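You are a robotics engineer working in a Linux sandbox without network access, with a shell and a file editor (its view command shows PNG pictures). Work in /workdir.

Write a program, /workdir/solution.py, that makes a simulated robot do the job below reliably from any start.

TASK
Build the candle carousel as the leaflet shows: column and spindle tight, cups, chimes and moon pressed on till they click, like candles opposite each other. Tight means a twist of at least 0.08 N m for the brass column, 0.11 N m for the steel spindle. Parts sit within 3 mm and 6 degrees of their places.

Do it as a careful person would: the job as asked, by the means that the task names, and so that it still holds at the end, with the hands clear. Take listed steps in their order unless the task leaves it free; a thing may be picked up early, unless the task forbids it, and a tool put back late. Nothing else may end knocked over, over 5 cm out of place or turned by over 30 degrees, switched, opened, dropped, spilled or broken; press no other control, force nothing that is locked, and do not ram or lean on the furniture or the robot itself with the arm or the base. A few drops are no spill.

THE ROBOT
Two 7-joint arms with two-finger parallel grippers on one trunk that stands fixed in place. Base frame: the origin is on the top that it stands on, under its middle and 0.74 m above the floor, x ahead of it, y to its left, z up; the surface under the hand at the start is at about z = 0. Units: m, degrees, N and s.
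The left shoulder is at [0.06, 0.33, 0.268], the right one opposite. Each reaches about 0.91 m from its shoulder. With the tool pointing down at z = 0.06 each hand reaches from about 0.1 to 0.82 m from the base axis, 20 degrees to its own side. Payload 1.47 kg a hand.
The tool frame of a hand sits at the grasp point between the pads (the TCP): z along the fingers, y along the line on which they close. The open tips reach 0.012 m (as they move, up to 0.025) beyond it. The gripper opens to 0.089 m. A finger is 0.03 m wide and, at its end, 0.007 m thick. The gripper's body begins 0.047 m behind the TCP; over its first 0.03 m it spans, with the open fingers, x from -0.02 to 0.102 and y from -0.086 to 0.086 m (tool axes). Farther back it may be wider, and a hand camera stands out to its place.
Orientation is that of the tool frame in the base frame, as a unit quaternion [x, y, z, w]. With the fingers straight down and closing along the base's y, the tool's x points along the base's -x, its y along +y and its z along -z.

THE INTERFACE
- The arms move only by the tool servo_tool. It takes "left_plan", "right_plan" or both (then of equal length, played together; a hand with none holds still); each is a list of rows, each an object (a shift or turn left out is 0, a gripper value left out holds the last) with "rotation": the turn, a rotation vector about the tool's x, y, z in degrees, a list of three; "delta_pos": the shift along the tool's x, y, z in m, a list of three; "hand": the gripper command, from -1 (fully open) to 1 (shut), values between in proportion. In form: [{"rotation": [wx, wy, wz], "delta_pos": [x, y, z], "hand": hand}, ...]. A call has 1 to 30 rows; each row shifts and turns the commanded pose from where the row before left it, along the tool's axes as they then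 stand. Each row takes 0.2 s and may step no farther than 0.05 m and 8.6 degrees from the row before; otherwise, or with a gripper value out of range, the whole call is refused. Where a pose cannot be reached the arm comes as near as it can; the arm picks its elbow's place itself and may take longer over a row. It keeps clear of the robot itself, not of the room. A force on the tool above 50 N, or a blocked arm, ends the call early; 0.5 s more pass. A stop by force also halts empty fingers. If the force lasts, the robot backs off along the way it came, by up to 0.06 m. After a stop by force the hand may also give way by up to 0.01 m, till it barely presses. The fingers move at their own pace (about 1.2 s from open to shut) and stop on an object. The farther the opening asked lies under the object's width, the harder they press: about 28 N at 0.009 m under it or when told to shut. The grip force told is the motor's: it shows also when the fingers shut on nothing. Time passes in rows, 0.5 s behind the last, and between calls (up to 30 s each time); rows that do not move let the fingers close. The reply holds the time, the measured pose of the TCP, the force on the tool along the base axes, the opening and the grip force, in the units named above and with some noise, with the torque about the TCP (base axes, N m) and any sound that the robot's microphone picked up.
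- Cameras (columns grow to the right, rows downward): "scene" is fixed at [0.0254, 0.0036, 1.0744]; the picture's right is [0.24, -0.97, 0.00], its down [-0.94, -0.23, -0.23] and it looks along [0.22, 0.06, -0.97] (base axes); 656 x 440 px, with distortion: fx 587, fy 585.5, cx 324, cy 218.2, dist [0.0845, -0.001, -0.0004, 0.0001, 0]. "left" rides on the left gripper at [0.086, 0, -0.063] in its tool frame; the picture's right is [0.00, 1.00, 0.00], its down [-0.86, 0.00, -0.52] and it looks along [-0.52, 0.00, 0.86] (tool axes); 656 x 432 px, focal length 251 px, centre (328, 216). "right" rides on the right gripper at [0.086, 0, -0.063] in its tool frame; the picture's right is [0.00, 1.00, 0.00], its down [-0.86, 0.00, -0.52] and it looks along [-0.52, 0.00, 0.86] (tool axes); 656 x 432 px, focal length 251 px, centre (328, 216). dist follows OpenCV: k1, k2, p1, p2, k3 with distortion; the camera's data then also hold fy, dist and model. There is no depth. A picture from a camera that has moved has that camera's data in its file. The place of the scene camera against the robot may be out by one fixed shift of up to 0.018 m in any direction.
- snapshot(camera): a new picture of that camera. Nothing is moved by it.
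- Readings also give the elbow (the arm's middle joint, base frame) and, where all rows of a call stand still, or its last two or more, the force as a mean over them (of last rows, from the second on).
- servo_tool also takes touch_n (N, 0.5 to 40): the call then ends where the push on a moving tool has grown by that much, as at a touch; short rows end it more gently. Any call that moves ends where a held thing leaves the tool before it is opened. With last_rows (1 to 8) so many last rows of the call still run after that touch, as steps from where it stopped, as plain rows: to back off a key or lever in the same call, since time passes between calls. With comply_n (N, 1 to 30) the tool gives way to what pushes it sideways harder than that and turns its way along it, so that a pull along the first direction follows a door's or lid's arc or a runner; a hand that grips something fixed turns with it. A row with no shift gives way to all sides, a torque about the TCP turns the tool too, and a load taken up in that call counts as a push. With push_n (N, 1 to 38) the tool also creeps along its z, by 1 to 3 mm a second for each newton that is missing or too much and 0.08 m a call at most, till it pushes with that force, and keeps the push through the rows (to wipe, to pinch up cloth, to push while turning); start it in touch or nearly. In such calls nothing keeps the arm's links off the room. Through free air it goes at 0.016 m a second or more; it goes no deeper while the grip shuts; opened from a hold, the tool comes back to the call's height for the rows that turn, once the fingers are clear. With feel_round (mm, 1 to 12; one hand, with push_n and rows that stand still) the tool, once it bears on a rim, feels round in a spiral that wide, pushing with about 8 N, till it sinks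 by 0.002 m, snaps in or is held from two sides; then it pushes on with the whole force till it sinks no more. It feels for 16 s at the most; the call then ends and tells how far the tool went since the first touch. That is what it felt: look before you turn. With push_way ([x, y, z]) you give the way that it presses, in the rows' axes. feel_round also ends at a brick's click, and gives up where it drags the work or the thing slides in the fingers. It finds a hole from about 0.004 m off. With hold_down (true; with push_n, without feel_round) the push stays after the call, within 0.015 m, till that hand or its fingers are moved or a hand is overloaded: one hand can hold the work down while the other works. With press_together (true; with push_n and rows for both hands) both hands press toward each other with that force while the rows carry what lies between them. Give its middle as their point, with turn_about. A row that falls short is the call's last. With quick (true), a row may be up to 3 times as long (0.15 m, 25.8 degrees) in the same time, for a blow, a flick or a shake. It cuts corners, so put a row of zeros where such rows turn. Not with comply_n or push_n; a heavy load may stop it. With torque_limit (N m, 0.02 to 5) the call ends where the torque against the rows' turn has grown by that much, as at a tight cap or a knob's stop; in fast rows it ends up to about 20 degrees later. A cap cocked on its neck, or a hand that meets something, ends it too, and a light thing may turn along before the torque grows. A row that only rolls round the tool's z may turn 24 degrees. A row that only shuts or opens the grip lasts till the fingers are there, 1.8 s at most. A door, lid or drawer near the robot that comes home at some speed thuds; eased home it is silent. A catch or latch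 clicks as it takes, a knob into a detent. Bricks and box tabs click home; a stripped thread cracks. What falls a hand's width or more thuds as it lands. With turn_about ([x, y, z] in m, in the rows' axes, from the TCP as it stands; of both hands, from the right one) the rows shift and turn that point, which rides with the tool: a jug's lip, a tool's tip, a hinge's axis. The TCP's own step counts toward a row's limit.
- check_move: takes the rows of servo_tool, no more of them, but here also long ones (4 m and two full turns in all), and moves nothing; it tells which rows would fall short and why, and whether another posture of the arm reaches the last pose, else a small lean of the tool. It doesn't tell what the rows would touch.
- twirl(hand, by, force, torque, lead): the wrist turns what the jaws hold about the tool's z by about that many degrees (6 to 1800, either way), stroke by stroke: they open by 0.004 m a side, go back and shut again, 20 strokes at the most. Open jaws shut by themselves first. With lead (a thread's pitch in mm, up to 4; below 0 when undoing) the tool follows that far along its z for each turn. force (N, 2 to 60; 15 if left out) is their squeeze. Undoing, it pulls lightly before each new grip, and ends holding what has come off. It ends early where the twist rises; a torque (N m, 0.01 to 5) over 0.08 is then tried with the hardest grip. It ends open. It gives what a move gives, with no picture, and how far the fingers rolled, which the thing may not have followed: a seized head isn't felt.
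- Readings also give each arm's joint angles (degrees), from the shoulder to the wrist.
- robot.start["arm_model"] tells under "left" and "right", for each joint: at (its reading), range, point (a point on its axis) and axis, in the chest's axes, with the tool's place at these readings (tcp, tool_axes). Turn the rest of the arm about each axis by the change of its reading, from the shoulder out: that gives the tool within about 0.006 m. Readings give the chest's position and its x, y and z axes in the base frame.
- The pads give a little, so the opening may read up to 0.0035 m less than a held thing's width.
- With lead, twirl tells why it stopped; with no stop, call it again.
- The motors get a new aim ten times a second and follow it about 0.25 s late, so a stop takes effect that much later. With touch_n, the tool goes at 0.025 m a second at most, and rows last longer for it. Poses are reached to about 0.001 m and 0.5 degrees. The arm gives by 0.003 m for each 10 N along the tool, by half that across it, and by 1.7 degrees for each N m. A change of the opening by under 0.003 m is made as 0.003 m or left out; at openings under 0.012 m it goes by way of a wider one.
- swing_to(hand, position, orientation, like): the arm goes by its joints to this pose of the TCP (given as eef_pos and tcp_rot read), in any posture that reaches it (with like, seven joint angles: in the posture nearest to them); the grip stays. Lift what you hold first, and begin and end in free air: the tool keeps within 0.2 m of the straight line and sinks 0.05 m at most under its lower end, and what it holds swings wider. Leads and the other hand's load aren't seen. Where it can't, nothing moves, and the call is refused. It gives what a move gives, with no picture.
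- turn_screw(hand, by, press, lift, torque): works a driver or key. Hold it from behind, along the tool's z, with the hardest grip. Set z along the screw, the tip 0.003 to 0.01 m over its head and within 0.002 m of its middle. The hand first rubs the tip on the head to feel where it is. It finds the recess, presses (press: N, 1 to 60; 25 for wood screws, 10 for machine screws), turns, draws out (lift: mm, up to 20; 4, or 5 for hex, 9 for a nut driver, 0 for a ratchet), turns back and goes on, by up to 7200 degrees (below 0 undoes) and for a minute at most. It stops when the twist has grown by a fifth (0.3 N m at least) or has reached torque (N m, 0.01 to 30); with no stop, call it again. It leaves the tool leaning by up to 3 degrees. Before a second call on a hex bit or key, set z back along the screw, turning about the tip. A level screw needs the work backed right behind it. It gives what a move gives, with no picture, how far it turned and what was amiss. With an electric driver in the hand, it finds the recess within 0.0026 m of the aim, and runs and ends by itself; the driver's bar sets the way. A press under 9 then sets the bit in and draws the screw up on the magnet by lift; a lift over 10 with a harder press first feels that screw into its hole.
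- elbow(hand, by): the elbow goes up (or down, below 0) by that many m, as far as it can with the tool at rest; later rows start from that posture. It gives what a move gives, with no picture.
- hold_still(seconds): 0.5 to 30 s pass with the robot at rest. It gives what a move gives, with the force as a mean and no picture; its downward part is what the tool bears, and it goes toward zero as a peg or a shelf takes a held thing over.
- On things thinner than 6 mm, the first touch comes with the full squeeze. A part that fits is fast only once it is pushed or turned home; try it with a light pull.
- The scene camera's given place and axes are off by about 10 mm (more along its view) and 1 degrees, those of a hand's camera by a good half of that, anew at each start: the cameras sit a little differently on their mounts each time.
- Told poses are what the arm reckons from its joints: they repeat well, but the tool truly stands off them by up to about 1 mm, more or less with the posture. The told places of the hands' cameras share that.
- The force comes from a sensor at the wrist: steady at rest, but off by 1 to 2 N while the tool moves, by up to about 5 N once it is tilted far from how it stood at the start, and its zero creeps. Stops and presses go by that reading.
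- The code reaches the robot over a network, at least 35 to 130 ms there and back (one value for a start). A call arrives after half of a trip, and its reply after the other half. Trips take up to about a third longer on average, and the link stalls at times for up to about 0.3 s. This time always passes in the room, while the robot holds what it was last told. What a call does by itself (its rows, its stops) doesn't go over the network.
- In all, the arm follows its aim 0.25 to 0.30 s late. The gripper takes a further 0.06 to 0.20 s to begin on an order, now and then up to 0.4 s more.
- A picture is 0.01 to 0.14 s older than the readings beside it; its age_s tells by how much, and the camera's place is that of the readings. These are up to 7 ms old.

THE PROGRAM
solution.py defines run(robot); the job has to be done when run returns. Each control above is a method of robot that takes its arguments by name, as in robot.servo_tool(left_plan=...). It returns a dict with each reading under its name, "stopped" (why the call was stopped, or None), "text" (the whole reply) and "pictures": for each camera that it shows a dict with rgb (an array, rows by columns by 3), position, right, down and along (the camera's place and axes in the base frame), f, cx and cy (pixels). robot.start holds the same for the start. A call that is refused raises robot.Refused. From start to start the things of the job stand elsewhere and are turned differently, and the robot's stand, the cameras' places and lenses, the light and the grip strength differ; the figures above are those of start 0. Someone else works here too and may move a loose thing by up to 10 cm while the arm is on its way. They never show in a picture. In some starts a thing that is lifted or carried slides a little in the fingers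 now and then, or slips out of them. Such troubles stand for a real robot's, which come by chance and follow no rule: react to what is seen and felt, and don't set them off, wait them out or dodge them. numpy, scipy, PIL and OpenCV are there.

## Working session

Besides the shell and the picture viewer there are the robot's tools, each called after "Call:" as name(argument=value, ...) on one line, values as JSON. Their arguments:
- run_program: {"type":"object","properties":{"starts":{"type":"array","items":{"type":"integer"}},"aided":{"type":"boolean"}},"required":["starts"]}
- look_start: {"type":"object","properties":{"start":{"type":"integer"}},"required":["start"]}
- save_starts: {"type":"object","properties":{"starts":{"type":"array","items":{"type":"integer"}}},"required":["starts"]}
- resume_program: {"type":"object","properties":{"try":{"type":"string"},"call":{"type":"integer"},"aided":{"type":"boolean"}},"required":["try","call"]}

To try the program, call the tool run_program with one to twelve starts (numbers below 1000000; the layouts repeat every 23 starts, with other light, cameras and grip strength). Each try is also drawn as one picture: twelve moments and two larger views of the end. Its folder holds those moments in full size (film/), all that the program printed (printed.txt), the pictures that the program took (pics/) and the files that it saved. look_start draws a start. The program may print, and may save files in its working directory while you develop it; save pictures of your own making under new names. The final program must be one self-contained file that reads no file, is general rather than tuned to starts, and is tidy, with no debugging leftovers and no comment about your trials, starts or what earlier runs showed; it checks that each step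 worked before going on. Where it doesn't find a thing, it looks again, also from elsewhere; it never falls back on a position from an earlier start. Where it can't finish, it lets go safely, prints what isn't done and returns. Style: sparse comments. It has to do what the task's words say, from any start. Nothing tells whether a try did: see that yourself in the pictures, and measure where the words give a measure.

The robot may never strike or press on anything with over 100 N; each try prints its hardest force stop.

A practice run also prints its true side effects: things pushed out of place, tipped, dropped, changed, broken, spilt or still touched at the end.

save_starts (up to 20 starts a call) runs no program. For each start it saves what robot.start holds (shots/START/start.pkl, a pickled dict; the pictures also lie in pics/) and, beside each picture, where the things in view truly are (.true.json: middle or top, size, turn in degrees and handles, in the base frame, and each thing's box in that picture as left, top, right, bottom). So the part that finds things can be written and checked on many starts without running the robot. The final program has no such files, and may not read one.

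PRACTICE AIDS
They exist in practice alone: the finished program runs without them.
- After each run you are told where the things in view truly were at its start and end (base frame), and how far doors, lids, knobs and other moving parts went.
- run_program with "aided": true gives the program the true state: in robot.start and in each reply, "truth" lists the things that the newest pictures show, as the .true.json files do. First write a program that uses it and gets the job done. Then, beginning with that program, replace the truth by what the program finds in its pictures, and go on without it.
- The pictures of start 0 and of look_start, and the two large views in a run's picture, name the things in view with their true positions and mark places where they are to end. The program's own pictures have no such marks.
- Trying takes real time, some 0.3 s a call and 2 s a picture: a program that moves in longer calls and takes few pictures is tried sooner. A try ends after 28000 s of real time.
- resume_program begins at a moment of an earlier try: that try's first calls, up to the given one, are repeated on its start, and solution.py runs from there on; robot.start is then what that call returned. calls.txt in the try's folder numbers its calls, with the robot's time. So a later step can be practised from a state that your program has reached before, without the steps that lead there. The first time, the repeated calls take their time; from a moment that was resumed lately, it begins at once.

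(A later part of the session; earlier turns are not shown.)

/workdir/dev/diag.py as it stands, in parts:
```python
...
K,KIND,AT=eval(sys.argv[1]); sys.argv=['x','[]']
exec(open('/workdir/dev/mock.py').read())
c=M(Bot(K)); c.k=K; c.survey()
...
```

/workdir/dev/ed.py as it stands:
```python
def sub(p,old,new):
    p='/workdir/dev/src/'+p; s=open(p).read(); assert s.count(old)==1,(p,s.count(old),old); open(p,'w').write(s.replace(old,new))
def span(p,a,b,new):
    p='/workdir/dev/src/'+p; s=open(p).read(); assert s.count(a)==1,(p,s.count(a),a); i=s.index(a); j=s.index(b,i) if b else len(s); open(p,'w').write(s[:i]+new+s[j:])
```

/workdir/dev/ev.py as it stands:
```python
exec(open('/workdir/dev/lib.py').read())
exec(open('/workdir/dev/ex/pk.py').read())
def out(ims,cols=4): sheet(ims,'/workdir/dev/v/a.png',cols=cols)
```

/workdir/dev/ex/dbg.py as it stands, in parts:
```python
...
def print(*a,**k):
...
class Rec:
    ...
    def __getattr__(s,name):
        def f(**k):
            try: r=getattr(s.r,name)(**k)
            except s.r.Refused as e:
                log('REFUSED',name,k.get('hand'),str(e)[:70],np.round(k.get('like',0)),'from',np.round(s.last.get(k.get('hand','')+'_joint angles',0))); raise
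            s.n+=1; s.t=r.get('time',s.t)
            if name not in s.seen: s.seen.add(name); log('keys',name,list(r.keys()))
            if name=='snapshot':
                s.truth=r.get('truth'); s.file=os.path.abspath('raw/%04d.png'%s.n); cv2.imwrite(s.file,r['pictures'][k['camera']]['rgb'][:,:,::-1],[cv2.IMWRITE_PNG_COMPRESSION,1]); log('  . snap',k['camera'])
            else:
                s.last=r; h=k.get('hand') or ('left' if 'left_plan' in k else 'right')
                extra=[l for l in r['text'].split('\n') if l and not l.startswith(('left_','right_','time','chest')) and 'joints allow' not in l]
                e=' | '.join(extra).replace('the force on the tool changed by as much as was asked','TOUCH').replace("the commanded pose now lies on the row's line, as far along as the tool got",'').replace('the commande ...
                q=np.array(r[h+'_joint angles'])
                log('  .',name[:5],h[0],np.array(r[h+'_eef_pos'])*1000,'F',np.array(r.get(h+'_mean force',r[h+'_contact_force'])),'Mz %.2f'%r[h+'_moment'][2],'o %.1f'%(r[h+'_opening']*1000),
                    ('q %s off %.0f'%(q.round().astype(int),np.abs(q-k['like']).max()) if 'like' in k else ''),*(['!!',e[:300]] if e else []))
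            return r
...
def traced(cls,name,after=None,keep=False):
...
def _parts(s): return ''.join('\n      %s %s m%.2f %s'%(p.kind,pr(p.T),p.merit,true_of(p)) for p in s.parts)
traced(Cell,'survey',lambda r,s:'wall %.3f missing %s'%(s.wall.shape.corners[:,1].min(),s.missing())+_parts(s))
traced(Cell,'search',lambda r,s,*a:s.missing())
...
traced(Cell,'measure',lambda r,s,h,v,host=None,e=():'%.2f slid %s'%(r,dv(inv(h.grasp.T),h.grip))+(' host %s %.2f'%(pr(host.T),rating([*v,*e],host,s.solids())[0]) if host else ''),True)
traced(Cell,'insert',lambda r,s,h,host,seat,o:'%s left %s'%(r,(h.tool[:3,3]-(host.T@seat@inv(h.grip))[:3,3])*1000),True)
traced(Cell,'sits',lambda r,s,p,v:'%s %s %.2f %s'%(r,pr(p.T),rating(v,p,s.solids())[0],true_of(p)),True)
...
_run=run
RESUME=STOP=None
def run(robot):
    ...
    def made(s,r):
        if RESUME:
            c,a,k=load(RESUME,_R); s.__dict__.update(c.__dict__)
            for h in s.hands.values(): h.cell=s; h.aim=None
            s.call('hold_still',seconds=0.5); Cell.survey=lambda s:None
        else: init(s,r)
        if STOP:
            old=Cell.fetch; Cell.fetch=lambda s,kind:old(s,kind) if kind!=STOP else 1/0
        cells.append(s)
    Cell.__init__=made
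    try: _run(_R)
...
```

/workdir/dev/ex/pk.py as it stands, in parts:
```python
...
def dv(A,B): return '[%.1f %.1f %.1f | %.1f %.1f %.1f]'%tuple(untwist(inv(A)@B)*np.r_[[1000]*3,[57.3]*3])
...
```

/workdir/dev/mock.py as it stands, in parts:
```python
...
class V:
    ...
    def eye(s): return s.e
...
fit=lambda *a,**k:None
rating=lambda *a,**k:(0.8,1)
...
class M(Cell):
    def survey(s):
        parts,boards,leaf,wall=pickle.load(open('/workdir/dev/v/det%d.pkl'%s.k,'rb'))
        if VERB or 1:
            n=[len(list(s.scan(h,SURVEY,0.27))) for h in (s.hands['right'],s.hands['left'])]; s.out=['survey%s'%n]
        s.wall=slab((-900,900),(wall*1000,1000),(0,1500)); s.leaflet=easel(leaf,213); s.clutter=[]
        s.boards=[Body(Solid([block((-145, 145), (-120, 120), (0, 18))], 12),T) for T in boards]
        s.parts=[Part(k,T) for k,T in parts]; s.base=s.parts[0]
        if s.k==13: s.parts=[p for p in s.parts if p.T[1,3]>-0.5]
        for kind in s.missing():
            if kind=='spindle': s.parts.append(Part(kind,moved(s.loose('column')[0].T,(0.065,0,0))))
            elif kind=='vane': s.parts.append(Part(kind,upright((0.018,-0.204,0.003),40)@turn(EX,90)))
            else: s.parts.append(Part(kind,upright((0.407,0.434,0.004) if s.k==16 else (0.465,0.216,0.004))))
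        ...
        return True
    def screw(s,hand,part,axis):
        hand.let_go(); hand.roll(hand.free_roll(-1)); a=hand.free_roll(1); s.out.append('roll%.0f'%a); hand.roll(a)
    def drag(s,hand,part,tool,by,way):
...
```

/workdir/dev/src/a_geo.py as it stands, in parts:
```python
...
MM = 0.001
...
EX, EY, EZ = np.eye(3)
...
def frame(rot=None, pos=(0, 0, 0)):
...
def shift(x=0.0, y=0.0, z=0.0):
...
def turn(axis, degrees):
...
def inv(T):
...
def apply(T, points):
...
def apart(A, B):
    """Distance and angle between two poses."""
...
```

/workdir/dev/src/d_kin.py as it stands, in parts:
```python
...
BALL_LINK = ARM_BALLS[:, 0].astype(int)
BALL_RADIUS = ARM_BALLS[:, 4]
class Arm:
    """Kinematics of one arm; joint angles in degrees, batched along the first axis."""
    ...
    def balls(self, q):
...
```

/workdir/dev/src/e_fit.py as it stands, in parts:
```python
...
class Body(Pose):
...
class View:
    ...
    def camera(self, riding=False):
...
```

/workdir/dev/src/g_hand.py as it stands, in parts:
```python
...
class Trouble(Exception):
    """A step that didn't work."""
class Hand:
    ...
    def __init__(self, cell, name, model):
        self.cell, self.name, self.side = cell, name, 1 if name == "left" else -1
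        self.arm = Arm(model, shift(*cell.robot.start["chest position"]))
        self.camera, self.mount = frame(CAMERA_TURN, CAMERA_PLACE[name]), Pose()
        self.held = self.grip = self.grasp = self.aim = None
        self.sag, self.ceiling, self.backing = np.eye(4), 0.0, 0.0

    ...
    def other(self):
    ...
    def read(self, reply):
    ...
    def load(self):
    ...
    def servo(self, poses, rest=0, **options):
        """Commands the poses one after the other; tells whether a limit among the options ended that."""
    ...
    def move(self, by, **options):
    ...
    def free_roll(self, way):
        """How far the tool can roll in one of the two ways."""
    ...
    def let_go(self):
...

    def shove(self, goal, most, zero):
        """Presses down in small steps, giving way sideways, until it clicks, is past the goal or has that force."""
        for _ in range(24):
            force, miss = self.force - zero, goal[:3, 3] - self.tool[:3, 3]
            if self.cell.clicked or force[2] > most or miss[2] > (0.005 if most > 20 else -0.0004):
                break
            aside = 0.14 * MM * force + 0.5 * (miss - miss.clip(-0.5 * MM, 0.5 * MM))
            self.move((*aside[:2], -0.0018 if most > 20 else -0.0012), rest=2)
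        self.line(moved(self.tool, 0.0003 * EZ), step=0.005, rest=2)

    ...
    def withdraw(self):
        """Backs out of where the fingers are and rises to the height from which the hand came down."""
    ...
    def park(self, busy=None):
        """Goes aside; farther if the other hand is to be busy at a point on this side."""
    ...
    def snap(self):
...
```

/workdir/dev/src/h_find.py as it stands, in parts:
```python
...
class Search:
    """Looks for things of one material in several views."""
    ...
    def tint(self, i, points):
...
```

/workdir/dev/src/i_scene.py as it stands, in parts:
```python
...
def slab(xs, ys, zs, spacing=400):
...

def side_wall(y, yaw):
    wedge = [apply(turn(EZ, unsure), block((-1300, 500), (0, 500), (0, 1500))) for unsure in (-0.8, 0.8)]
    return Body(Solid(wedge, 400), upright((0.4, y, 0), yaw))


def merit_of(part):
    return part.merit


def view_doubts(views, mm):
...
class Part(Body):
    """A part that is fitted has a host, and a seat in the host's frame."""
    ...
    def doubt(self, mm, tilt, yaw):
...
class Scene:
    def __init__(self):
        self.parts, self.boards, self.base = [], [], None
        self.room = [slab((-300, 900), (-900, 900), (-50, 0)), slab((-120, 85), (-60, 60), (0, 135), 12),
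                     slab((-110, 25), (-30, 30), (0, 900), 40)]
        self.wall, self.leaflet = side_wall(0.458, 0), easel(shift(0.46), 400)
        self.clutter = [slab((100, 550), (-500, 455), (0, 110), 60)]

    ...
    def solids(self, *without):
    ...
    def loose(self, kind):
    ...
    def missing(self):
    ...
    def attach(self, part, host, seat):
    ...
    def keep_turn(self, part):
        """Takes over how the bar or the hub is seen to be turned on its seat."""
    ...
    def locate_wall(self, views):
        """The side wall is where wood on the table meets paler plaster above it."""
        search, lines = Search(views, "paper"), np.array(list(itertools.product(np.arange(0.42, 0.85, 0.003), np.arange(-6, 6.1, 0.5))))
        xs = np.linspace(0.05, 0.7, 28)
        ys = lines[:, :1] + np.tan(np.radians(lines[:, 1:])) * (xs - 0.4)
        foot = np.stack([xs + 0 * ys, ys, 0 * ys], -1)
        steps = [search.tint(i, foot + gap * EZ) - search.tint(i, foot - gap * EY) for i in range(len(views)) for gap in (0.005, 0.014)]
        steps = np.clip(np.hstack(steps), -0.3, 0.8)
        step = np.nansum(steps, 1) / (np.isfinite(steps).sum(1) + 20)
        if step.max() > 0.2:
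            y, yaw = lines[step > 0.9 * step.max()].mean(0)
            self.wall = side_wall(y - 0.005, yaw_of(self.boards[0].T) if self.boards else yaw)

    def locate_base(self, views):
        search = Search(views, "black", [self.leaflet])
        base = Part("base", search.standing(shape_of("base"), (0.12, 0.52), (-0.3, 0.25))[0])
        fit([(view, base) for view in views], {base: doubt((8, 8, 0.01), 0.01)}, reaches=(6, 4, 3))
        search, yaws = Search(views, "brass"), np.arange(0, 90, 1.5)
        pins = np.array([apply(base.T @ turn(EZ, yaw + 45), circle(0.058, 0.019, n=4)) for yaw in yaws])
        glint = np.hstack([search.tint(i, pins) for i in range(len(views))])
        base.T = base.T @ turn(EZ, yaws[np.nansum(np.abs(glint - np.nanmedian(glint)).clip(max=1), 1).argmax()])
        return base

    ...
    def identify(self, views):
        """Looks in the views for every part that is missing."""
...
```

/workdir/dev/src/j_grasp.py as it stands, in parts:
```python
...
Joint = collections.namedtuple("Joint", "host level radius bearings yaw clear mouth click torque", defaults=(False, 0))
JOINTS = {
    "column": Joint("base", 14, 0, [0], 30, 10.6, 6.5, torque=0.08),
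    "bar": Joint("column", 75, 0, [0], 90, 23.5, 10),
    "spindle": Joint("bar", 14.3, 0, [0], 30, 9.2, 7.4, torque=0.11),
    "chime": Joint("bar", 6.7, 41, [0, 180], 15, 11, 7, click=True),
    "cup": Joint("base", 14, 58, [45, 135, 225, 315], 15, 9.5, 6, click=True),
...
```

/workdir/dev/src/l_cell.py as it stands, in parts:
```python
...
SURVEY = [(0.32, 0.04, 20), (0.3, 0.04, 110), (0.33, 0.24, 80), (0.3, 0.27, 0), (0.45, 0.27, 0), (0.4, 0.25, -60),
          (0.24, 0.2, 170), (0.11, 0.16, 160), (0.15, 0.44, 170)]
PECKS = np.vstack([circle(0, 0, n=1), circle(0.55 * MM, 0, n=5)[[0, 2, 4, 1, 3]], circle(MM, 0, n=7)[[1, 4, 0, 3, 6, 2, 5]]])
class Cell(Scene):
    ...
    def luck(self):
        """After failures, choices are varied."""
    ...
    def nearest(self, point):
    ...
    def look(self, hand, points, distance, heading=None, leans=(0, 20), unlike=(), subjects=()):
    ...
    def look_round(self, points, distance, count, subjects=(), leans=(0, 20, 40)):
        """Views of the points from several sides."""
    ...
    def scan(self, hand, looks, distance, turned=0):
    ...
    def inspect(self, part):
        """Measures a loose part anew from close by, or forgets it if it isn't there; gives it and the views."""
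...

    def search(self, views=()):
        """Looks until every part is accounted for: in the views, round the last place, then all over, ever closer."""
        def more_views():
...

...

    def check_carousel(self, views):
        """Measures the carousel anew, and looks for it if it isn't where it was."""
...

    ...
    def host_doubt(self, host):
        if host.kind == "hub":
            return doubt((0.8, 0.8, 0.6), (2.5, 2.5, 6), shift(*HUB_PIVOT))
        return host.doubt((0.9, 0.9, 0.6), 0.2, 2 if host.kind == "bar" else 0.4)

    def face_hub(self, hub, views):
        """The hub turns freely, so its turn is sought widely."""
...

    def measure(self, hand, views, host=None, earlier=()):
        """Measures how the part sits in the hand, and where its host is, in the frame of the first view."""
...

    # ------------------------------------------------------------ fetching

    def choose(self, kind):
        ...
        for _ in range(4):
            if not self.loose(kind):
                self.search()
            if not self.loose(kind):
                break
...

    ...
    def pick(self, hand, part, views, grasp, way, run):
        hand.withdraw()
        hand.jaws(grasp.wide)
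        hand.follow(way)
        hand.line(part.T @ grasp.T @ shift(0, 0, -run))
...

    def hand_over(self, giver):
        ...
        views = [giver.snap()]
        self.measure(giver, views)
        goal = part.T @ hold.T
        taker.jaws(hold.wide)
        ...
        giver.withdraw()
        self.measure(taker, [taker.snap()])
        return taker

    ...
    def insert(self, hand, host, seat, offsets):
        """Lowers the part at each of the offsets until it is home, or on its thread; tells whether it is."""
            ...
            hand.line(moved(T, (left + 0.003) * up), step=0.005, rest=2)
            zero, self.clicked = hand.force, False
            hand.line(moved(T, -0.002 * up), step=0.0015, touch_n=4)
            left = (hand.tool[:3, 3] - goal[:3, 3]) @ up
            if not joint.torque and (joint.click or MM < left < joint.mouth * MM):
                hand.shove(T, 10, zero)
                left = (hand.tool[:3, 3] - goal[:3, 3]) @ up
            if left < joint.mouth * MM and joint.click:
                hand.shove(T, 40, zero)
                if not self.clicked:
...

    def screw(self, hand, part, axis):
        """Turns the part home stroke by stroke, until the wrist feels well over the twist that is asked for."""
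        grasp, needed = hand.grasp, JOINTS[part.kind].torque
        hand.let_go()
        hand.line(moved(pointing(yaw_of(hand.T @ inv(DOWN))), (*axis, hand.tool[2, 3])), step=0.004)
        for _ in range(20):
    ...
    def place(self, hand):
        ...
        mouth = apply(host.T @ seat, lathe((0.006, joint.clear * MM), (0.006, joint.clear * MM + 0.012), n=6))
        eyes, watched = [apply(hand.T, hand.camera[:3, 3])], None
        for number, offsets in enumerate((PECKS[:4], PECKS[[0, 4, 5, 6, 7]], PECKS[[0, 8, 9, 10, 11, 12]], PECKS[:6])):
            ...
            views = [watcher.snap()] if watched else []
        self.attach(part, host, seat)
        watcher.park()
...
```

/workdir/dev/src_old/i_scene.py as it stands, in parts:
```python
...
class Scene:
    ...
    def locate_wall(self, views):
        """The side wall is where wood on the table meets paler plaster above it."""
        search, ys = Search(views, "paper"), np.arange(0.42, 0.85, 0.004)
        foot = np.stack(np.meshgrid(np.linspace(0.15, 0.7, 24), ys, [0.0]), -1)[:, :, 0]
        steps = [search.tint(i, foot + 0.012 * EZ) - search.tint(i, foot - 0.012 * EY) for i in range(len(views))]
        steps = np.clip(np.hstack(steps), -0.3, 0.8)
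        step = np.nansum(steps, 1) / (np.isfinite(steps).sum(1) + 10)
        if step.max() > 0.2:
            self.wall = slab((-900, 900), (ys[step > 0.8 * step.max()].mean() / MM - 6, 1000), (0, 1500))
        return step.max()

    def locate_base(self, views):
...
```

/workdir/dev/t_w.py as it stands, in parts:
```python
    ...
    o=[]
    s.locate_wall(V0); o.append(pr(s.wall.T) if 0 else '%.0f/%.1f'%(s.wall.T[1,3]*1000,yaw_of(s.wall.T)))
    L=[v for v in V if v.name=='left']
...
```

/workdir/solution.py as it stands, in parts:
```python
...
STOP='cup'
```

```bash
cd /workdir && grep -n -B6 -A4 'blocked\|above 50\|stopped' runs/026_start2/log.txt | grep -v keys | cut -c1-260 | head -50; ls runs/026_start2 runs/026_start2/film; grep -n 'wall' runs/026_start2/log.txt | cut -c1-200
```

```text
1-#0 t0 > survey
3-#1 t0   . snap left
4-#2 t0   . snap right
6-#3 t7   . swing l [300.2 320.  300. ] F [0.  0.1 0.3] Mz -0.01 o 88.8 q [ -6 -49   5 144   4  85 148] off 1
7-#4 t9   . swing r [324.2 -38.6 215.3] F [ 0.1 -0.4  0.2] Mz -0.01 o 88.8 q [  75  -15  -26  133   -8   61 -146] off 2
8-#5 t9   . snap right
9-#6 t16   . swing r [298.8 -36.5 216.1] F [ 0.2  0.3 -0.3] Mz 0.00 o 88.8 q [ 36 -17  14 136   5  60 117] off 0
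--
79-#47 t85 > fetch column
80-#47 t85 > inspect column
81-#48 t103   . swing l [402.8 162.  137.6] F [ 0.1  0.1 -0.1] Mz 0.00 o 88.8 q [ 26  -9   0 143   0  46 -24] off 0
82-#49 t103   . snap left
83-#50 t105   . swing l [402.5 161.8 208.1] F [ 0.2 -0.1 -0.1] Mz 0.00 o 88.8 q [ 26 -16   1 136   0  59 -24] off 0
84-#51 t107   . swing l [455.2 150.7 143.9] F [-0.4 -0.6 -0.2] Mz -0.04 o 88.8 q [ 16  22  -6 105  27  86  30] off 2
86-#52 t108   . servo l [454.7 151.1 139.2] F [-0.6 -0.5 -0.2] Mz -0.02 o 88.8 
87-#53 t108   . snap left
88-#53 t108 < inspect 2 views m0.82 -> [427.2 134.9 8.9] y141.1 t0.3 m0.69 moved [0.8 -0.3 1.8 | -1.4 0.1 156.3]  
89-#53 t108 > pick left column
--
115-#68 t125   . servo l [336.8 -81.2 108.2] F [ 0.2 -0.2 -1.6] Mz -0.01 o 18.1 
116-#69 t125   . snap left
117-#69 t125 > measure left base
118-#69 t125 < measure 0.86 slid [1.0 1.1 -0.6 | 0.1 -0.4 -0.1] host [335.1 -81.0 0.4] y13.3 t0.1 0.92 
119-#69 t125 > insert left base
120-#70 t127   . servo l [335.9 -80.6 105.2] F [ 0.2 -0.1 -1.7] Mz 0.00 o 18.1 
121:#71 t129   . servo l [335.7 -80.6  95.1] F [ 0.3 -0.5 -2.4] Mz 0.00 o 18.1  !! stopped in row 9 (left hand): TOUCH; 
122-#71 t129 < insert True left [-0.6  0.4  3.6] 
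123-#71 t129 > screw left column
124-#72 t130   . servo l [335.7 -80.6  95.1] F [ 0.1 -0.1 -0.4] Mz 0.00 o 26.0 
125-#73 t131   . servo l [335.5 -81.8  94.9] F [ 0.1 -0.1 -0.1] Mz 0.00 o 26.0 
--
152-#100 t187   . servo l [335.6 -80.8  91.7] F [0.5 1.7 0.1] Mz -0.02 o 17.6 
153-#101 t188   . servo l [335.6 -80.8  91.7] F [0.2 0.1 0.1] Mz 0.00 o 17.6 
154-#102 t190   . servo l [335.6 -80.8  91.6] F [ 0.2  0.2 -0.1] Mz 0.00 o 17.6 
155-#103 t191   . servo l [335.6 -80.8  91.6] F [-0.  -0.1 -0.1] Mz -0.01 o 27.9 
156-#104 t194   . servo l [335.2 -80.9  91.9] F [-0.1 -0.   0.1] Mz 0.00 o 27.9 
157-#105 t195   . servo l [335.4 -81.   91.9] F [ 0.4 -0.2  0. ] Mz 0.01 o 17.6 
158:#106 t197   . servo l [335.2 -81.   91.7] F [0.1 0.3 0.2] Mz -0.10 o 17.6  !! stopped in row 5 (left hand): the torque grew by the amount asked; =
159-#107 t198   . servo l [335.2 -81.   91.7] F [-0.4 -0.1 -0.1] Mz 0.11 o 17.6 
160-#108 t199   . servo l [335.2 -81.   91.7] F [-0.5 -0.3  0. ] Mz 0.14 o 17.6 
161-#109 t201   . servo l [335.2 -81.   91.7] F [-0.3 -0.2  0.1] Mz 0.10 o 17.6 
162-#110 t202   . servo l [335.4 -80.9  91.7] F [ 0.5 -0.1 -0.1] Mz 0.18 o 17.6 
--
219-#146 t250   . servo r [ 341.5 -107.5  146.9] F [ 0.2  0.4 -0.8] Mz 0.00 o 12.0 
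220-#147 t250   . snap right
221-#147 t250 > measure right column
222-#147 t250 < measure 0.77 slid [-0.7 0.1 -2.2 | 0.1 0.5 0.2] host [335.6 -81.2 13.2] y13.3 t0.0 0.85 
223-#147 t250 > insert right column
224-#148 t252   . servo r [ 341.6 -107.1  143.1] F [ 0.2  0.4 -1.2] Mz 0.00 o 12.0 
225:#149 t256   . servo r [ 341.9 -107.   117.2] F [ 0.1 -0.1  0.1] Mz 0.00 o 12.0  !! stopped in row 19 (right hand): TOUCH; 
runs/026_start2:
calls.txt
ev
film
film.png
log.txt
pics
printed.txt
raw
solution.py

runs/026_start2/film:
00_0s.png
01_80s.png
02_187s.png
03_453s.png
04_773s.png
05_1071s.png
06_1471s.png
07_2011s.png
08_2617s.png
09_3220s.png
10_3763s.png
11_4348s.png
57:#47 t85 < survey wall 0.514 missing []
2554:#2172 t4348 PRINT end: unfitted 18 calls 2172 t 4348 wall 4118 cpu 584
```

```bash
cd /workdir && grep -n '!!' runs/026_start2/log.txt | grep -v 'TOUCH\|torque grew\|heard' | cut -c1-330 | head -12; cat runs/026_start2/printed.txt | head -30 | cut -c1-300; grep -n 'off [0-9][0-9]' runs/026_start*/log.txt | cut -c1-200 | awk '{if ($NF>24) print}' | head
```

```text
2549:#2171 t4341   . swing l [194.  113.1 306.6] F [-0.3  0.5  0.5] Mz 0.09 o 88.8 q [  22  -73   28  153   24   77 -152] off 12 !! the left forearm leant on something, up to 58 N | stops so far: 1 | stopped (left hand): the arm was blocked; =
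2553:#2172 t4348   . swing l [300.2 320.  300. ] F [-0.4  0.7 -0.2] Mz 0.08 o 88.8 q [ -5 -49   5 144   4  85 148] off 1 !! stops so far: 1
spindle: the spindle didn't get tight; trying again
spindle: no spindle was found; trying again
spindle: no spindle was found; trying again
spindle: no spindle was found; trying again
spindle: no spindle was found; trying again
spindle: no spindle was found; trying again
spindle: no spindle was found; trying again
Giving up: the left hand was stopped: stopped (left hand): the arm was blocked; the commanded pose is now the measured one. Not fitted: spindle, chime, chime, cup, cup, cup, cup, purple candle, purple candle, white candle, white candle, hub, vane, vane, vane, vane, vane, moon.
end: unfitted 18 calls 2172 t 4348 wall 4118 cpu 584
runs/026_start2/log.txt:673:#522 t987   . swing l [ 244.2 -152.2  670.9] F [-0.5 -1.1  1.4] Mz 0.08 o 88.8 q [  71    3  -29   68 -113  -58  113] off 186
runs/026_start2/log.txt:674:#523 t989   . swing l [203.9 -82.5 871. ] F [-1.7 -1.1  0.8] Mz 0.16 o 88.8 q [ 22  -5  23  87 -43 -60  61] off 57
runs/026_start2/log.txt:2004:#1689 t3358   . swing l [ 313.3 -136.6  596.5] F [-0.6 -0.7  1.5] Mz 0.18 o 88.8 q [-30  29 111  76 174 -39 176] off 228
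```

View /workdir/runs/026_start2/film/04_773s.png

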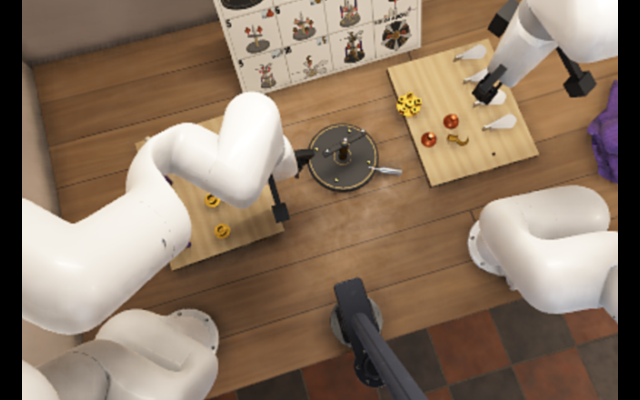

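```bash
cd /workdir && sed -n 2540,2553p runs/026_start2/log.txt | cut -c1-220; cat > /tmp/t.py <<'E'
exec(open('/workdir/dev/ev.py').read())
st=pickle.load(open('/workdir/shots/2/start.pkl','rb'))
arm=Arm(st['arm_model']['left'],shift(*st['chest position']))
q=np.array([[22,-73,28,153,24,77,-152.]])
b=arm.balls(q)[0]
for i in range(8,26): print(i,BALL_LINK[i],b[i]*1000,'ymax %.0f xmin %.0f'%((b[i,1]+BALL_RADIUS[i])*1000,(b[i,0]-BALL_RADIUS[i])*1000))
E
python3 /tmp/t.py
```

```text
#2163 t4330   . swing l [454.7 201.9 212.4] F [-0.4  1.  -0.6] Mz 0.03 o 88.8 q [ 27 -14  -1 138 -24  52 -96] off 0
#2164 t4332   . swing l [462.3 176.  144.3] F [-1.1  0.9 -1.5] Mz 0.02 o 88.8 q [ 31  26   0  99 -19  91 -24] off 0
#2165 t4332   . servo l [462.  175.5 126.8] F [-0.7  0.9 -1.3] Mz 0.05 o 88.8 
#2166 t4332   . snap left
#2166 t4332 < inspect 2 views m0.48 GONE 
#2167 t4334   . servo l [462.3 175.9 144. ] F [-1.5  1.1 -1.6] Mz -0.01 o 88.8 
#2168 t4337   . swing l [115.8  74.6 252.8] F [-0.4  0.6 -0.3] Mz 0.08 o 88.8 q [  24  -59   37  147   31   86 -156] off 3
#2169 t4338   . swing l [116.1  74.1 173.6] F [-0.5  0.6 -0.3] Mz 0.09 o 88.8 q [  28  -56   45  158   38   73 -156] off 4
#2170 t4338   . snap left
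#2171 t4341   . swing l [194.  113.1 306.6] F [-0.3  0.5  0.5] Mz 0.09 o 88.8 q [  22  -73   28  153   24   77 -152] off 12 !! the left forearm leant on something, up to 58 N | stops so far: 1 | stopped (left hand): the 
#2171 t4341 < search TROUBLE the left hand was stopped: stopped (left hand): the arm was blocked; the commanded pose is now the measured one
#2171 t4341 PRINT Giving up: the left hand was stopped: stopped (left hand): the arm was blocked; the commanded pose is now the measured one. Not fitted: spindle, chime, chime, cup, cup, cup, cup, purple candle, purple c
#2171 t4341 > recover
#2172 t4348   . swing l [300.2 320.  300. ] F [-0.4  0.7 -0.2] Mz 0.08 o 88.8 q [ -5 -49   5 144   4  85 148] off 1 !! stops so far: 1
8 2 [ 31.7  260.36 268.01] ymax 312 xmin -20
9 2 [ -8.2  276.49 281.16] ymax 324 xmin -56
10 2 [-38.04 304.73 292.86] ymax 353 xmin -86
11 2 [-36.36 347.19 297.24] ymax 397 xmin -86
12 2 [-51.03 374.69 304.55] ymax 425 xmin -101
13 2 [-82.06 387.23 314.78] ymax 437 xmin -132
14 3 [-117.54  401.55  326.47] ymax 452 xmin -168
15 3 [-153.56  408.21  362.98] ymax 460 xmin -206
16 3 [-196.66  406.95  397.99] ymax 457 xmin -247
17 3 [-178.34  437.63  415.94] ymax 488 xmin -228
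18 4 [-162.39  464.53  431.67] ymax 515 xmin -212
19 4 [-143.91  431.38  458.31] ymax 478 xmin -191
20 4 [-139.44  387.59  472.9 ] ymax 435 xmin -186
21 4 [-150.04  337.91  479.52] ymax 386 xmin -198
22 4 [-119.58  311.64  482.18] ymax 359 xmin -167
23 4 [-86.83 289.21 487.1 ] ymax 336 xmin -134
24 5 [-54.08 266.78 492.  ] ymax 313 xmin -100
25 5 [-15.53 270.64 496.95] ymax 315 xmin -60
```

```bash
cd /workdir && python3 - <<'E'
exec(open('/workdir/dev/ed.py').read())
span('i_scene.py',"def side_wall(y, yaw):","def merit_of",'''def side_wall(y):
    return Body(slab((-900, 900), (0, 500), (0, 1500)).shape, shift(y=y))


''')
sub('i_scene.py',"side_wall(0.458, 0)","side_wall(0.45)")
span('i_scene.py','        search, lines = Search(views, "paper")',"    def locate_base",'''        search, ys = Search(views, "paper"), np.arange(0.42, 0.85, 0.004)
        foot = np.stack(np.meshgrid(np.linspace(0.15, 0.7, 24), ys, [0.0]), -1)[:, :, 0]
        steps = [search.tint(i, foot + 0.012 * EZ) - search.tint(i, foot - 0.012 * EY) for i in range(len(views))]
        steps = np.clip(np.hstack(steps), -0.3, 0.8)
        step = np.nansum(steps, 1) / (np.isfinite(steps).sum(1) + 10)
        if step.max() > 0.2:
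            self.wall = side_wall(ys[step > 0.8 * step.max()].mean() - 0.018)

''')
# --- measuring in the hand
span('l_cell.py',"    def measure(self","    # ------------------------------------------------------------ fetching",'''    def follow_slide(self, hand, views):
        """Takes over where the held part is seen, if it has slid or turned between the pads."""
        part, pads = hand.held, frame(hand.grasp.T[:3, :3], hand.grasp.centre)
        others = self.solids(part)

        def refined(T):
            seen = Part(part.kind, T)
            fit([(view, seen) for view in views], {seen: hand.grasp.doubt(2, 4), **view_doubts(views[1:], 1.2)}, others)
            seen.merit = rating(views, seen, others)[0]
            return seen

        best = refined(part.T)
        if best.merit < 0.6:
            slides = itertools.product(np.arange(-8, 9, 4) * MM, np.arange(-4, 17, 4) * MM, range(-24, 25, 8))
            tries = [part.T @ pads @ shift(x, 0, z) @ turn(EY, a) @ inv(pads) for x, z, a in slides]
            tries.sort(key=lambda T: -rating(views[:1], Body(part.shape, T), others, 3)[0])
            best = max([best, *map(refined, tries[:4])], key=lambda seen: seen.merit + 0.1 * (seen is best))
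        distance, turned = apart(part.T @ pads, best.T @ pads)
        if distance > 0.002 or turned > 2:
            part.T, hand.grip = best.T, inv(hand.tool) @ best.T
        return best.merit

    def measure(self, hand, views, host, earlier):
        """Measures how the part sits in the hand, and where its host is, in the frame of the first view."""
        part = hand.held
        doubts = {part: hand.grasp.doubt(1.5, 3), host: self.host_doubt(host),
                  **view_doubts(views[1:], 1.5), **view_doubts(earlier, 0.3)}
        fit([(view, part) for view in views] + [(view, host) for view in (*views, *earlier)], doubts, self.solids())
        hand.grip = inv(hand.tool) @ part.T
        self.keep_turn(host)
        return rating(views, part, self.solids())[0]

    def see_host(self, host, view):
        if host.kind == "hub":
            self.face_hub(host, [view])
        fit([(view, host)], {host: self.host_doubt(host)}, self.solids())
        self.keep_turn(host)

''')
sub('l_cell.py','''        hand.withdraw()
        self.measure(hand, [hand.snap()])
''','''        hand.withdraw()
        self.follow_slide(hand, [hand.snap()])
''')
sub('l_cell.py',"        self.measure(giver, views)\n","        self.follow_slide(giver, views)\n")
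sub('l_cell.py',"        self.measure(taker, [taker.snap()])\n","        self.follow_slide(taker, [taker.snap()])\n")
sub('l_cell.py','''            if host.kind == "hub":
                self.face_hub(host, [view])
            self.measure(hand, [view], host)
''','''            self.follow_slide(hand, [view])
            self.see_host(host, view)
''')
sub('l_cell.py','''    def screw(self, hand, part, axis):''','''    def bites(self, hand, axis):
        """Gives the part its first turn without letting go, and tries with a light pull whether its thread holds."""
        def spin(degrees, lead=0.0):
            turns = np.linspace(0, degrees, int(abs(degrees) / 8.4) + 2)[1:]
            hand.servo([shift(*axis, -lead * a / 360) @ turn(EZ, -a) @ shift(*-axis) @ hand.aim for a in turns])

        hand.other.park()
        hand.move(0.0008 * EZ, rest=2)
        back = hand.free_roll(-1)
        spin(back)
        hand.move(-0.0008 * EZ)
        stroke = hand.free_roll(1)
        spin(stroke, 0.0008)
        hand.move(0.0026 * EZ, step=0.001, rest=3)
        pulling = hand.force[2]
        if pulling < hand.zero[2] - 1.5:
            hand.move(0.3 * MM * (pulling - hand.zero[2]) * EZ)
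            return True
        hand.move(0.014 * EZ, step=0.005)
        spin(-stroke - back)
        return False

    def screw(self, hand, part, axis):''')
sub('l_cell.py',"            zero, self.clicked = hand.force, False\n","            hand.zero, self.clicked = hand.force, False\n")
sub('l_cell.py',"hand.shove(T, 10, zero)","hand.shove(T, 10)")
sub('l_cell.py',"hand.shove(T, 40, zero)","hand.shove(T, 40)")
sub('g_hand.py',"def shove(self, goal, most, zero):","def shove(self, goal, most):")
sub('g_hand.py',"force, miss = self.force - zero,","force, miss = self.force - self.zero,")
sub('g_hand.py',"self.sag, self.ceiling, self.backing = np.eye(4), 0.0, 0.0","self.sag, self.zero, self.ceiling, self.backing = np.eye(4), np.zeros(3), 0.0, 0.0")
span('l_cell.py',"        eyes, watched = [apply(hand.T","        self.attach(part, host, seat)",'''        eyes = [apply(hand.T, hand.camera[:3, 3])]
        for offsets in (PECKS[:4], PECKS[[0, 4, 5, 6, 7]], PECKS[[0, 8, 9, 10, 11, 12]], PECKS[:6]):
            watched = self.look(watcher, mouth, 0.17, -90 * watcher.side, (40, 25, 55), eyes[:1] + eyes[1:][-1:], [part, host])
            views = [hand.snap()] + [watched] * bool(watched)
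            eyes += [view.eye() for view in views[1:]]
            self.follow_slide(hand, views)
            if self.measure(hand, views, host, [high]) < 0.3:
                raise Trouble(f"the {part.kind} isn't in the hand as it was")
            axis = (host.T @ seat)[:2, 3]
            if self.insert(hand, host, seat, offsets) and (not joint.torque or self.bites(hand, axis)):
                break
        else:
            raise Trouble(f"the {part.kind} didn't go in")
        hand.let_go()
        views = [watcher.snap()] if watched and not joint.torque else []
        if joint.torque:
            self.screw(hand, part, axis)
''')
sub('l_cell.py','''        grasp, needed = hand.grasp, JOINTS[part.kind].torque
        hand.let_go()
''','''        grasp, needed = hand.grasp, JOINTS[part.kind].torque
''')
sub('j_grasp.py','"spindle": Joint("bar", 14.3, 0, [0], 30, 9.2, 7.4,','"spindle": Joint("bar", 14.3, 0, [0], 30, 9.2, 8.9,')
# --- searching
span('l_cell.py',"    def search(self, views=()):","    def check_carousel",'''    def search(self, views=(), kind=None):
        """Looks for missing parts in the views and round the last place; for the kind also all over, ever closer."""
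        def more_views():
            yield views
            if self.last_seen is not None:
                yield self.look_round(self.last_seen * (1, 1, 0) + 0.03 * EZ, 0.26, 4)
            first = self.last_seen if self.last_seen is not None else -EY
            for distance, looks in ((0.24, [(x, y, 50 + heading) for x, y, heading in SURVEY]),
                                    (0.19, [(x, y, heading) for y in (0.08, 0.24, 0.4) for x in (0.1, 0.27, 0.44)
                                            for heading in (0, 120)])):
                for hand in self.nearest(first):
                    if kind and not self.loose(kind):
                        yield list(self.scan(hand, looks, distance, 100 * self.luck()))

        batches = more_views()
        while self.missing() and (batch := next(batches, None)) is not None:
            known = list(self.parts)
            if batch:
                self.identify(batch)
            for part in [part for part in self.parts if part not in known and part.merit < 0.68]:
                self.inspect(part)
        self.last_seen = None

''')
sub('l_cell.py','''            if not self.loose(kind):
                self.search()
''','''            if not self.loose(kind):
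                self.search((), kind)
''')
E
sed -i 's/s.wall=slab((-900,900),(wall\*1000,1000),(0,1500))/s.wall=side_wall(wall-0.012)/; s/hand.let_go(); hand.roll(hand.free_roll(-1))/hand.roll(hand.free_roll(-1))/' dev/mock.py
python3 - <<'E'
s=open('/workdir/dev/mock.py').read()
s=s.replace("    def screw(s,","    def bites(s,hand,axis):\n        hand.zero=np.array([0,0,5.]); return super().bites(hand,axis)\n    def screw(s,")
open('/workdir/dev/mock.py','w').write(s)
E
time bash dev/mock.sh
```

```text
Still running in the background as job /tmp/bash_jobs.1000/ab897afe06a3 (pid 6276).
```

```bash
cd /workdir && python3 - <<'E'
s=open('/workdir/dev/ex/dbg.py').read()
s=s.replace("s.wall.shape.corners[:,1].min()","s.wall.T[1,3]")
s=s.replace("traced(Cell,'insert',","traced(Cell,'follow_slide',lambda r,s,h,v:'%.2f slid %s'%(r,dv(inv(h.grasp.T),h.grip)),True)\ntraced(Cell,'bites',lambda r,s,*a:r)\ntraced(Cell,'insert',")
s=s.replace("""        def f(**k):
            try:""","""        def f(**k):
            if time.time()-_T0>CAP: raise TimeoutError('cap')
            try:""")
s=s.replace("RESUME=STOP=None","RESUME=STOP=None; CAP=4000; _T0=time.time(); MOST=99")
s=s.replace("        cells.append(s)\n","""        rec=Cell.recover; n=[0]
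        def counted(s):
            n[0]+=1
            if n[0]>MOST: raise TimeoutError('troubles')
            rec(s)
        Cell.recover=counted
        cells.append(s)
""")
open('/workdir/dev/ex/dbg.py','w').write(s)
E
sleep 240; cat /tmp/a.txt /tmp/b.txt | uniq -c | cut -c1-330
```

```text
      1 10 survey[9, 8] col/l roll292 bar/r4 spi/l roll298 chi/r chi/r cup/l cup/l cup/l cup/l pur/l pur/l whi/l whi/l hub/r van/r3 van/r2 van/r0(-0.2) van/r1(-0.2) HO[38 -1 14] van/l0(-0.2) HO[ 37 -22  16] moo/l | t 1080 calls 731 cpu 34
      1 13 survey[9, 8] col/l roll281 HO[ 36 -21  15] bar/l6(-6.3) spi/l roll286 chi/r chi/r cup/l cup/l cup/l cup/l pur/l pur/l whi/l whi/l hub/r van/r0 van/r0 van/r0(-0.2) van/r1(-0.2) HO[ 38 -21  25] van/l0(-0.2) HO[ 37 -22  16] moo/l | t 1184 calls 777 cpu 63
      2 column: the right hand found no way aside; trying again
      1 14 survey[9, 8] col/l DOWN([42. 14.  7.] tilt 0) col/l roll284 bar/l5 spi/l roll292 chi/r chi/r cup/l cup/l cup/l cup/l pur/l pur/l whi/l whi/l hub/r van/r0 van/r0 van/r1(-0.2) van/r0(-0.2) HO[ 38 -20  18] van/l0(-0.2) DOWN([ 22. -16.   2.] tilt 0) moo/r | t 1179 calls 784 cpu 163
      1 16 survey[9, 8] col/l roll299 bar/r0(0.2) spi/r roll293 chi/r chi/r cup/r cup/l cup/l cup/l pur/l pur/l whi/l whi/l hub/r HO[ 38 -21  13] van/l0 van/r0 van/r1(-0.2) van/r1(-0.2) van/r1(-0.2) HO[ 37 -22  12] moo/l | t 1136 calls 743 cpu 89
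      1 17 survey[9, 8] col/l roll285 bar/r3 spi/l roll293 chi/r chi/r cup/l cup/l cup/l cup/l pur/l pur/l whi/l whi/l hub/r van/r0 nolook(l) van/r0 van/r1(-0.2) van/r1(-0.2) HO[ 38 -21  18] van/l0(-0.2) HO[ 37 -21  16] moo/l | t 1082 calls 733 cpu 36
      1 19 survey[9, 8] col/l roll300 bar/r3 spi/l roll299 chi/r chi/r cup/l cup/l cup/l cup/r pur/l pur/l whi/l whi/l hub/r DRAG(r [ -0. -50.   0.] tilt 35) van/r0 van/r1 van/r1(-0.2) van/r1(-0.2) HO[ 31 -21  25] van/l3 HO[ 37 -21  11] moo/l | t 1123 calls 747 cpu 52
      1 20 survey[9, 8] col/l roll280 DOWN([20. -8.  1.] tilt 0) bar/r0 spi/l roll287 chi/r chi/r cup/l cup/l cup/l cup/l pur/l pur/l whi/l whi/l hub/r van/r2 van/r3 HO[ 29 -20  25] van/l1(-0.2) van/r0(-0.2) van/r1(-0.2) HO[ 29 -23  25] moo/l | t 1160 calls 779 cpu 42
      1 white candle: the right hand found no way aside; trying again
      1 22 survey[9, 8] col/l roll300 bar/l0 spi/l roll297 chi/r chi/r cup/r cup/l cup/l cup/l pur/l pur/l whi/l whi/l hub/r van/l3 van/r0 van/r1(-0.2) van/r1(-0.2) van/r1(-0.2) HO[ 37 -22  11] moo/l | t 1046 calls 702 cpu 109
```

```bash
cd /workdir && cat dev/mdbg.py; ps aux | grep mock | head -3; cat /tmp/a.txt | uniq -c | cut -c1-300
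```

```text
import sys
K=sys.argv[1]; sys.argv=['x','[]']
exec(open('/workdir/dev/mock.py').read())
class Stop(Exception): pass
_t=Hand.travel
def travel(h,way):
    r=_t(h,way)
    if not r:
        space = Space(h, extra=[slab((-300, 900), (-900, 900), (0, h.cell.level() / MM - 12))])
        print('travel failed',h.name,'q',h.q.round(),'T',h.T[:3,3],'tilt',tilt_of(h.T@inv(DOWN)).round(),'level',h.cell.level(),'held',h.held and h.held.kind,'other',h.other.T[:3,3],h.other.q.round())
        print(' links %.3f tool %.3f'%(space.links(h.q[None])[0],space.tool(h.T,h.opening,h.load())))
        for g in way.postures[:3]: print(' goal',g.round(),way.high[:3,3],'links %.3f tool %.3f'%(space.links(g[None])[0],space.tool(h.arm.pose(g)[0],h.opening,h.load())))
        T=h.T
        for by in [0.07 * EZ, 0.16 * EZ, 0.28 * EZ, -0.1 * T[:3, 2], np.array((0, 0.15 * h.side, 0.1))]:
            p=h.arm.follow(h.q[None],[T,moved(T,by)])[0]
            print('  exit',by,p[-1].round(), '' if np.isnan(p).any() else (space.swing(h.q,p[-1],h.opening,h.load(),0.014), space.links(p).min().round(3), min(space.tool(x,h.opening,h.load()) for x in h.arm.pose(p)).round(3)))
        c.nf+=1
        if c.nf>=3: raise Stop
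    else: c.nf=0
    return r
Hand.travel=travel
_p=Hand.park
def park(h,busy=None):
    try: _p(h,busy)
    except Trouble:
        print('PARK FAIL',h.name,h.q.round(),h.T[:3,3],busy,'other',h.other.T[:3,3]); raise Stop
Hand.park=park
for k in eval(K):
    c=M(Bot(k)); c.k=k; c.nf=0
    try: c.build()
    except Stop: pass
    except Trouble as e: print(e)
    print(k,' '.join(c.out))
agent     6281  0.0  0.1   5260  4184 ?        S     2026   0:00 bash dev/mock.sh
agent     6282  0.0  0.0   5260  2176 ?        S     2026   0:00 bash dev/mock.sh
```

```bash
cd /workdir && kill 6283; sed -i 's/,0.014), space.links/), space.links/' dev/mdbg.py; export OMP_NUM_THREADS=1; (timeout 400 python3 -u dev/mdbg.py "[14,22]" > /tmp/b.txt 2>&1 & timeout 400 python3 -u dev/mdbg.py "[0,1,2,3,4,6,7]" > /tmp/a.txt 2>&1; wait); cat /tmp/b.txt /tmp/a.txt | cut -c1-250 | head -70
```

```text
travel failed right q [ 78.  -2.   3. 139. -52.  77. -41.] T [ 0.29 -0.05  0.17] tilt 55.0 level 0.1173 held None other [ 0.37 -0.09  0.09] [ 51.  20.   3. 115.  -1.  45. -26.]
 links 0.016 tool 0.014
 goal [ -6. -49.   6. 144.   4.  85. 147.] [ 0.3  -0.32  0.3 ] links 0.050 tool 0.025
 goal [-10. -49.   8. 144.   6.  85. 145.] [ 0.3  -0.32  0.3 ] links 0.050 tool 0.025
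 goal [-19. -50.  14. 143.  11.  86. 139.] [ 0.3  -0.32  0.3 ] links 0.050 tool 0.025
  exit [0.   0.   0.07] [ 78. -10.   3. 136. -50.  84. -49.] (False, np.float64(0.01), np.float64(-0.013))
  exit [0.   0.   0.16] [ 79. -15.   4. 127. -48.  94. -59.] (True, np.float64(-0.006), np.float64(-0.041))
  exit [0.   0.   0.28] [ 78. -16.   5. 110. -50. 106. -72.] (False, np.float64(-0.012), np.float64(-0.055))
  exit [-0.07  0.04  0.06] [ 84.  -1.   9. 128. -43.  91. -43.] (True, np.float64(-0.055), np.float64(0.013))
  exit [ 0.   -0.15  0.1 ] [ 77. -46.   1. 159. -51.  90. -61.] (False, np.float64(0.012), np.float64(-0.03))
travel failed right q [ 78.  -2.   3. 139. -52.  77. -41.] T [ 0.29 -0.05  0.17] tilt 55.0 level 0.1173 held None other [ 0.37 -0.09  0.09] [ 51.  20.   3. 115.  -1.  45. -26.]
 links 0.016 tool 0.014
 goal [  11.  -49.   -6.  144.   -4.   85. -142.] [ 0.3  -0.32  0.3 ] links 0.050 tool 0.025
 goal [  14.  -49.   -8.  144.   -6.   85. -140.] [ 0.3  -0.32  0.3 ] links 0.050 tool 0.025
 goal [   2.  -48.   -0.  144.    0.   85. -148.] [ 0.3  -0.32  0.3 ] links 0.050 tool 0.025
  exit [0.   0.   0.07] [ 78. -10.   3. 136. -50.  84. -49.] (False, np.float64(0.01), np.float64(-0.013))
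  exit [0.   0.   0.16] [ 79. -15.   4. 127. -48.  94. -59.] (True, np.float64(-0.006), np.float64(-0.041))
  exit [0.   0.   0.28] [ 78. -16.   5. 110. -50. 106. -72.] (False, np.float64(-0.012), np.float64(-0.055))
  exit [-0.07  0.04  0.06] [ 84.  -1.   9. 128. -43.  91. -43.] (True, np.float64(-0.055), np.float64(0.013))
  exit [ 0.   -0.15  0.1 ] [ 77. -46.   1. 159. -51.  90. -61.] (False, np.float64(0.012), np.float64(-0.03))
travel failed right q [ 78.  -2.   3. 139. -52.  77. -41.] T [ 0.29 -0.05  0.17] tilt 55.0 level 0.1173 held None other [ 0.37 -0.09  0.09] [ 51.  20.   3. 115.  -1.  45. -26.]
 links 0.016 tool 0.014
 goal [ -6. -49.   6. 144.   4.  85.  87.] [ 0.3  -0.32  0.3 ] links 0.050 tool 0.025
 goal [-10. -49.   8. 144.   6.  85.  85.] [ 0.3  -0.32  0.3 ] links 0.050 tool 0.025
 goal [  2. -48.  -0. 144.   0.  85.  92.] [ 0.3  -0.32  0.3 ] links 0.050 tool 0.025
  exit [0.   0.   0.07] [ 78. -10.   3. 136. -50.  84. -49.] (False, np.float64(0.01), np.float64(-0.013))
  exit [0.   0.   0.16] [ 79. -15.   4. 127. -48.  94. -59.] (True, np.float64(-0.006), np.float64(-0.041))
  exit [0.   0.   0.28] [ 78. -16.   5. 110. -50. 106. -72.] (False, np.float64(-0.012), np.float64(-0.055))
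  exit [-0.07  0.04  0.06] [ 84.  -1.   9. 128. -43.  91. -43.] (True, np.float64(-0.055), np.float64(0.013))
  exit [ 0.   -0.15  0.1 ] [ 77. -46.   1. 159. -51.  90. -61.] (False, np.float64(0.012), np.float64(-0.03))
14 survey[9, 8] col/l
travel failed right q [  83.  -53.  -64.  170. -134.   19.  -91.] T [ 0.31 -0.07  0.17] tilt 55.0 level 0.1173 held None other [0.37 0.   0.12] [ 26.   5.  21. 130.  -3.  45. -28.]
 links 0.050 tool 0.010
 goal [ -6. -49.   6. 144.   4.  85. 147.] [ 0.3  -0.32  0.3 ] links 0.050 tool 0.025
 goal [-10. -49.   8. 144.   6.  85. 145.] [ 0.3  -0.32  0.3 ] links 0.050 tool 0.025
 goal [-19. -50.  14. 143.  11.  86. 139.] [ 0.3  -0.32  0.3 ] links 0.050 tool 0.025
  exit [0.   0.   0.07] [nan nan nan nan nan nan nan] 
  exit [0.   0.   0.16] [  72.  -69.  -31.  167.  -56.   29. -147.] 
  exit [0.   0.   0.28] [  82.  -67.  -22.  148.  -43.   46. -152.] 
  exit [-0.05 -0.06  0.06] [nan nan nan nan nan nan nan] 
  exit [ 0.   -0.15  0.1 ] [nan nan nan nan nan nan nan] 
travel failed right q [  83.  -53.  -64.  170. -134.   19.  -91.] T [ 0.31 -0.07  0.17] tilt 55.0 level 0.1173 held None other [0.37 0.   0.12] [ 26.   5.  21. 130.  -3.  45. -28.]
 links 0.050 tool 0.010
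 goal [  11.  -49.   -6.  144.   -4.   85. -143.] [ 0.3  -0.32  0.3 ] links 0.050 tool 0.025
 goal [  14.  -49.   -8.  144.   -6.   85. -140.] [ 0.3  -0.32  0.3 ] links 0.050 tool 0.025
 goal [   2.  -48.    0.  144.   -0.   85. -148.] [ 0.3  -0.32  0.3 ] links 0.050 tool 0.025
  exit [0.   0.   0.07] [nan nan nan nan nan nan nan] 
  exit [0.   0.   0.16] [  72.  -69.  -31.  167.  -56.   29. -147.] 
  exit [0.   0.   0.28] [  82.  -67.  -22.  148.  -43.   46. -152.] 
  exit [-0.05 -0.06  0.06] [nan nan nan nan nan nan nan] 
  exit [ 0.   -0.15  0.1 ] [nan nan nan nan nan nan nan] 
travel failed right q [  83.  -53.  -64.  170. -134.   19.  -91.] T [ 0.31 -0.07  0.17] tilt 55.0 level 0.1173 held None other [0.37 0.   0.12] [ 26.   5.  21. 130.  -3.  45. -28.]
 links 0.050 tool 0.010
 goal [ -6. -49.   6. 144.   4.  85.  87.] [ 0.3  -0.32  0.3 ] links 0.050 tool 0.025
 goal [-10. -49.   8. 144.   6.  85.  85.] [ 0.3  -0.32  0.3 ] links 0.050 tool 0.025
 goal [  2. -48.   0. 144.  -0.  85.  92.] [ 0.3  -0.32  0.3 ] links 0.050 tool 0.025
  exit [0.   0.   0.07] [nan nan nan nan nan nan nan] 
  exit [0.   0.   0.16] [  72.  -69.  -31.  167.  -56.   29. -147.] 
  exit [0.   0.   0.28] [  82.  -67.  -22.  148.  -43.   46. -152.] 
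  exit [-0.05 -0.06  0.06] [nan nan nan nan nan nan nan] 
  exit [ 0.   -0.15  0.1 ] [nan nan nan nan nan nan nan] 
22 survey[9, 8] col/l roll300 bar/l0 spi/l roll297 chi/r chi/r cup/r cup/l cup/l cup/l pur/l pur/l whi/l
travel failed right q [ -6. -49.   6. 144.   4.  85. 147.] T [ 0.3  -0.32  0.3 ] tilt 0.0 level 0.1173 held None other [0.26 0.07 0.11] [ 29. -17.  25. 155.  11.  41. -19.]
 links 0.050 tool 0.025
 goal [  84.  -39.  -19.  172. -115.   25.  -61.] [ 0.2  -0.    0.17] links 0.035 tool 0.014
 goal [  79.  -38.  -13.  171. -116.   22.  -58.] [ 0.2  -0.    0.17] links 0.035 tool 0.014
 goal [  76.  -37.  -10.  171. -117.   20.  -56.] [ 0.2  -0.    0.17] links 0.035 tool 0.014
  exit [0.   0.   0.07] [ -6. -45.   5. 130.   4.  95. 147.] (True, np.float64(0.05), np.float64(0.025))
  exit [0.   0.   0.16] [ -7. -38.   5. 111.   3. 107. 148.] (True, np.float64(0.05), np.float64(0.025))
  exit [0.   0.   0.28] [ -7. -22.   5.  75.   2. 127. 149.] (True, np.float64(0.05), np.float64(0.025))
```

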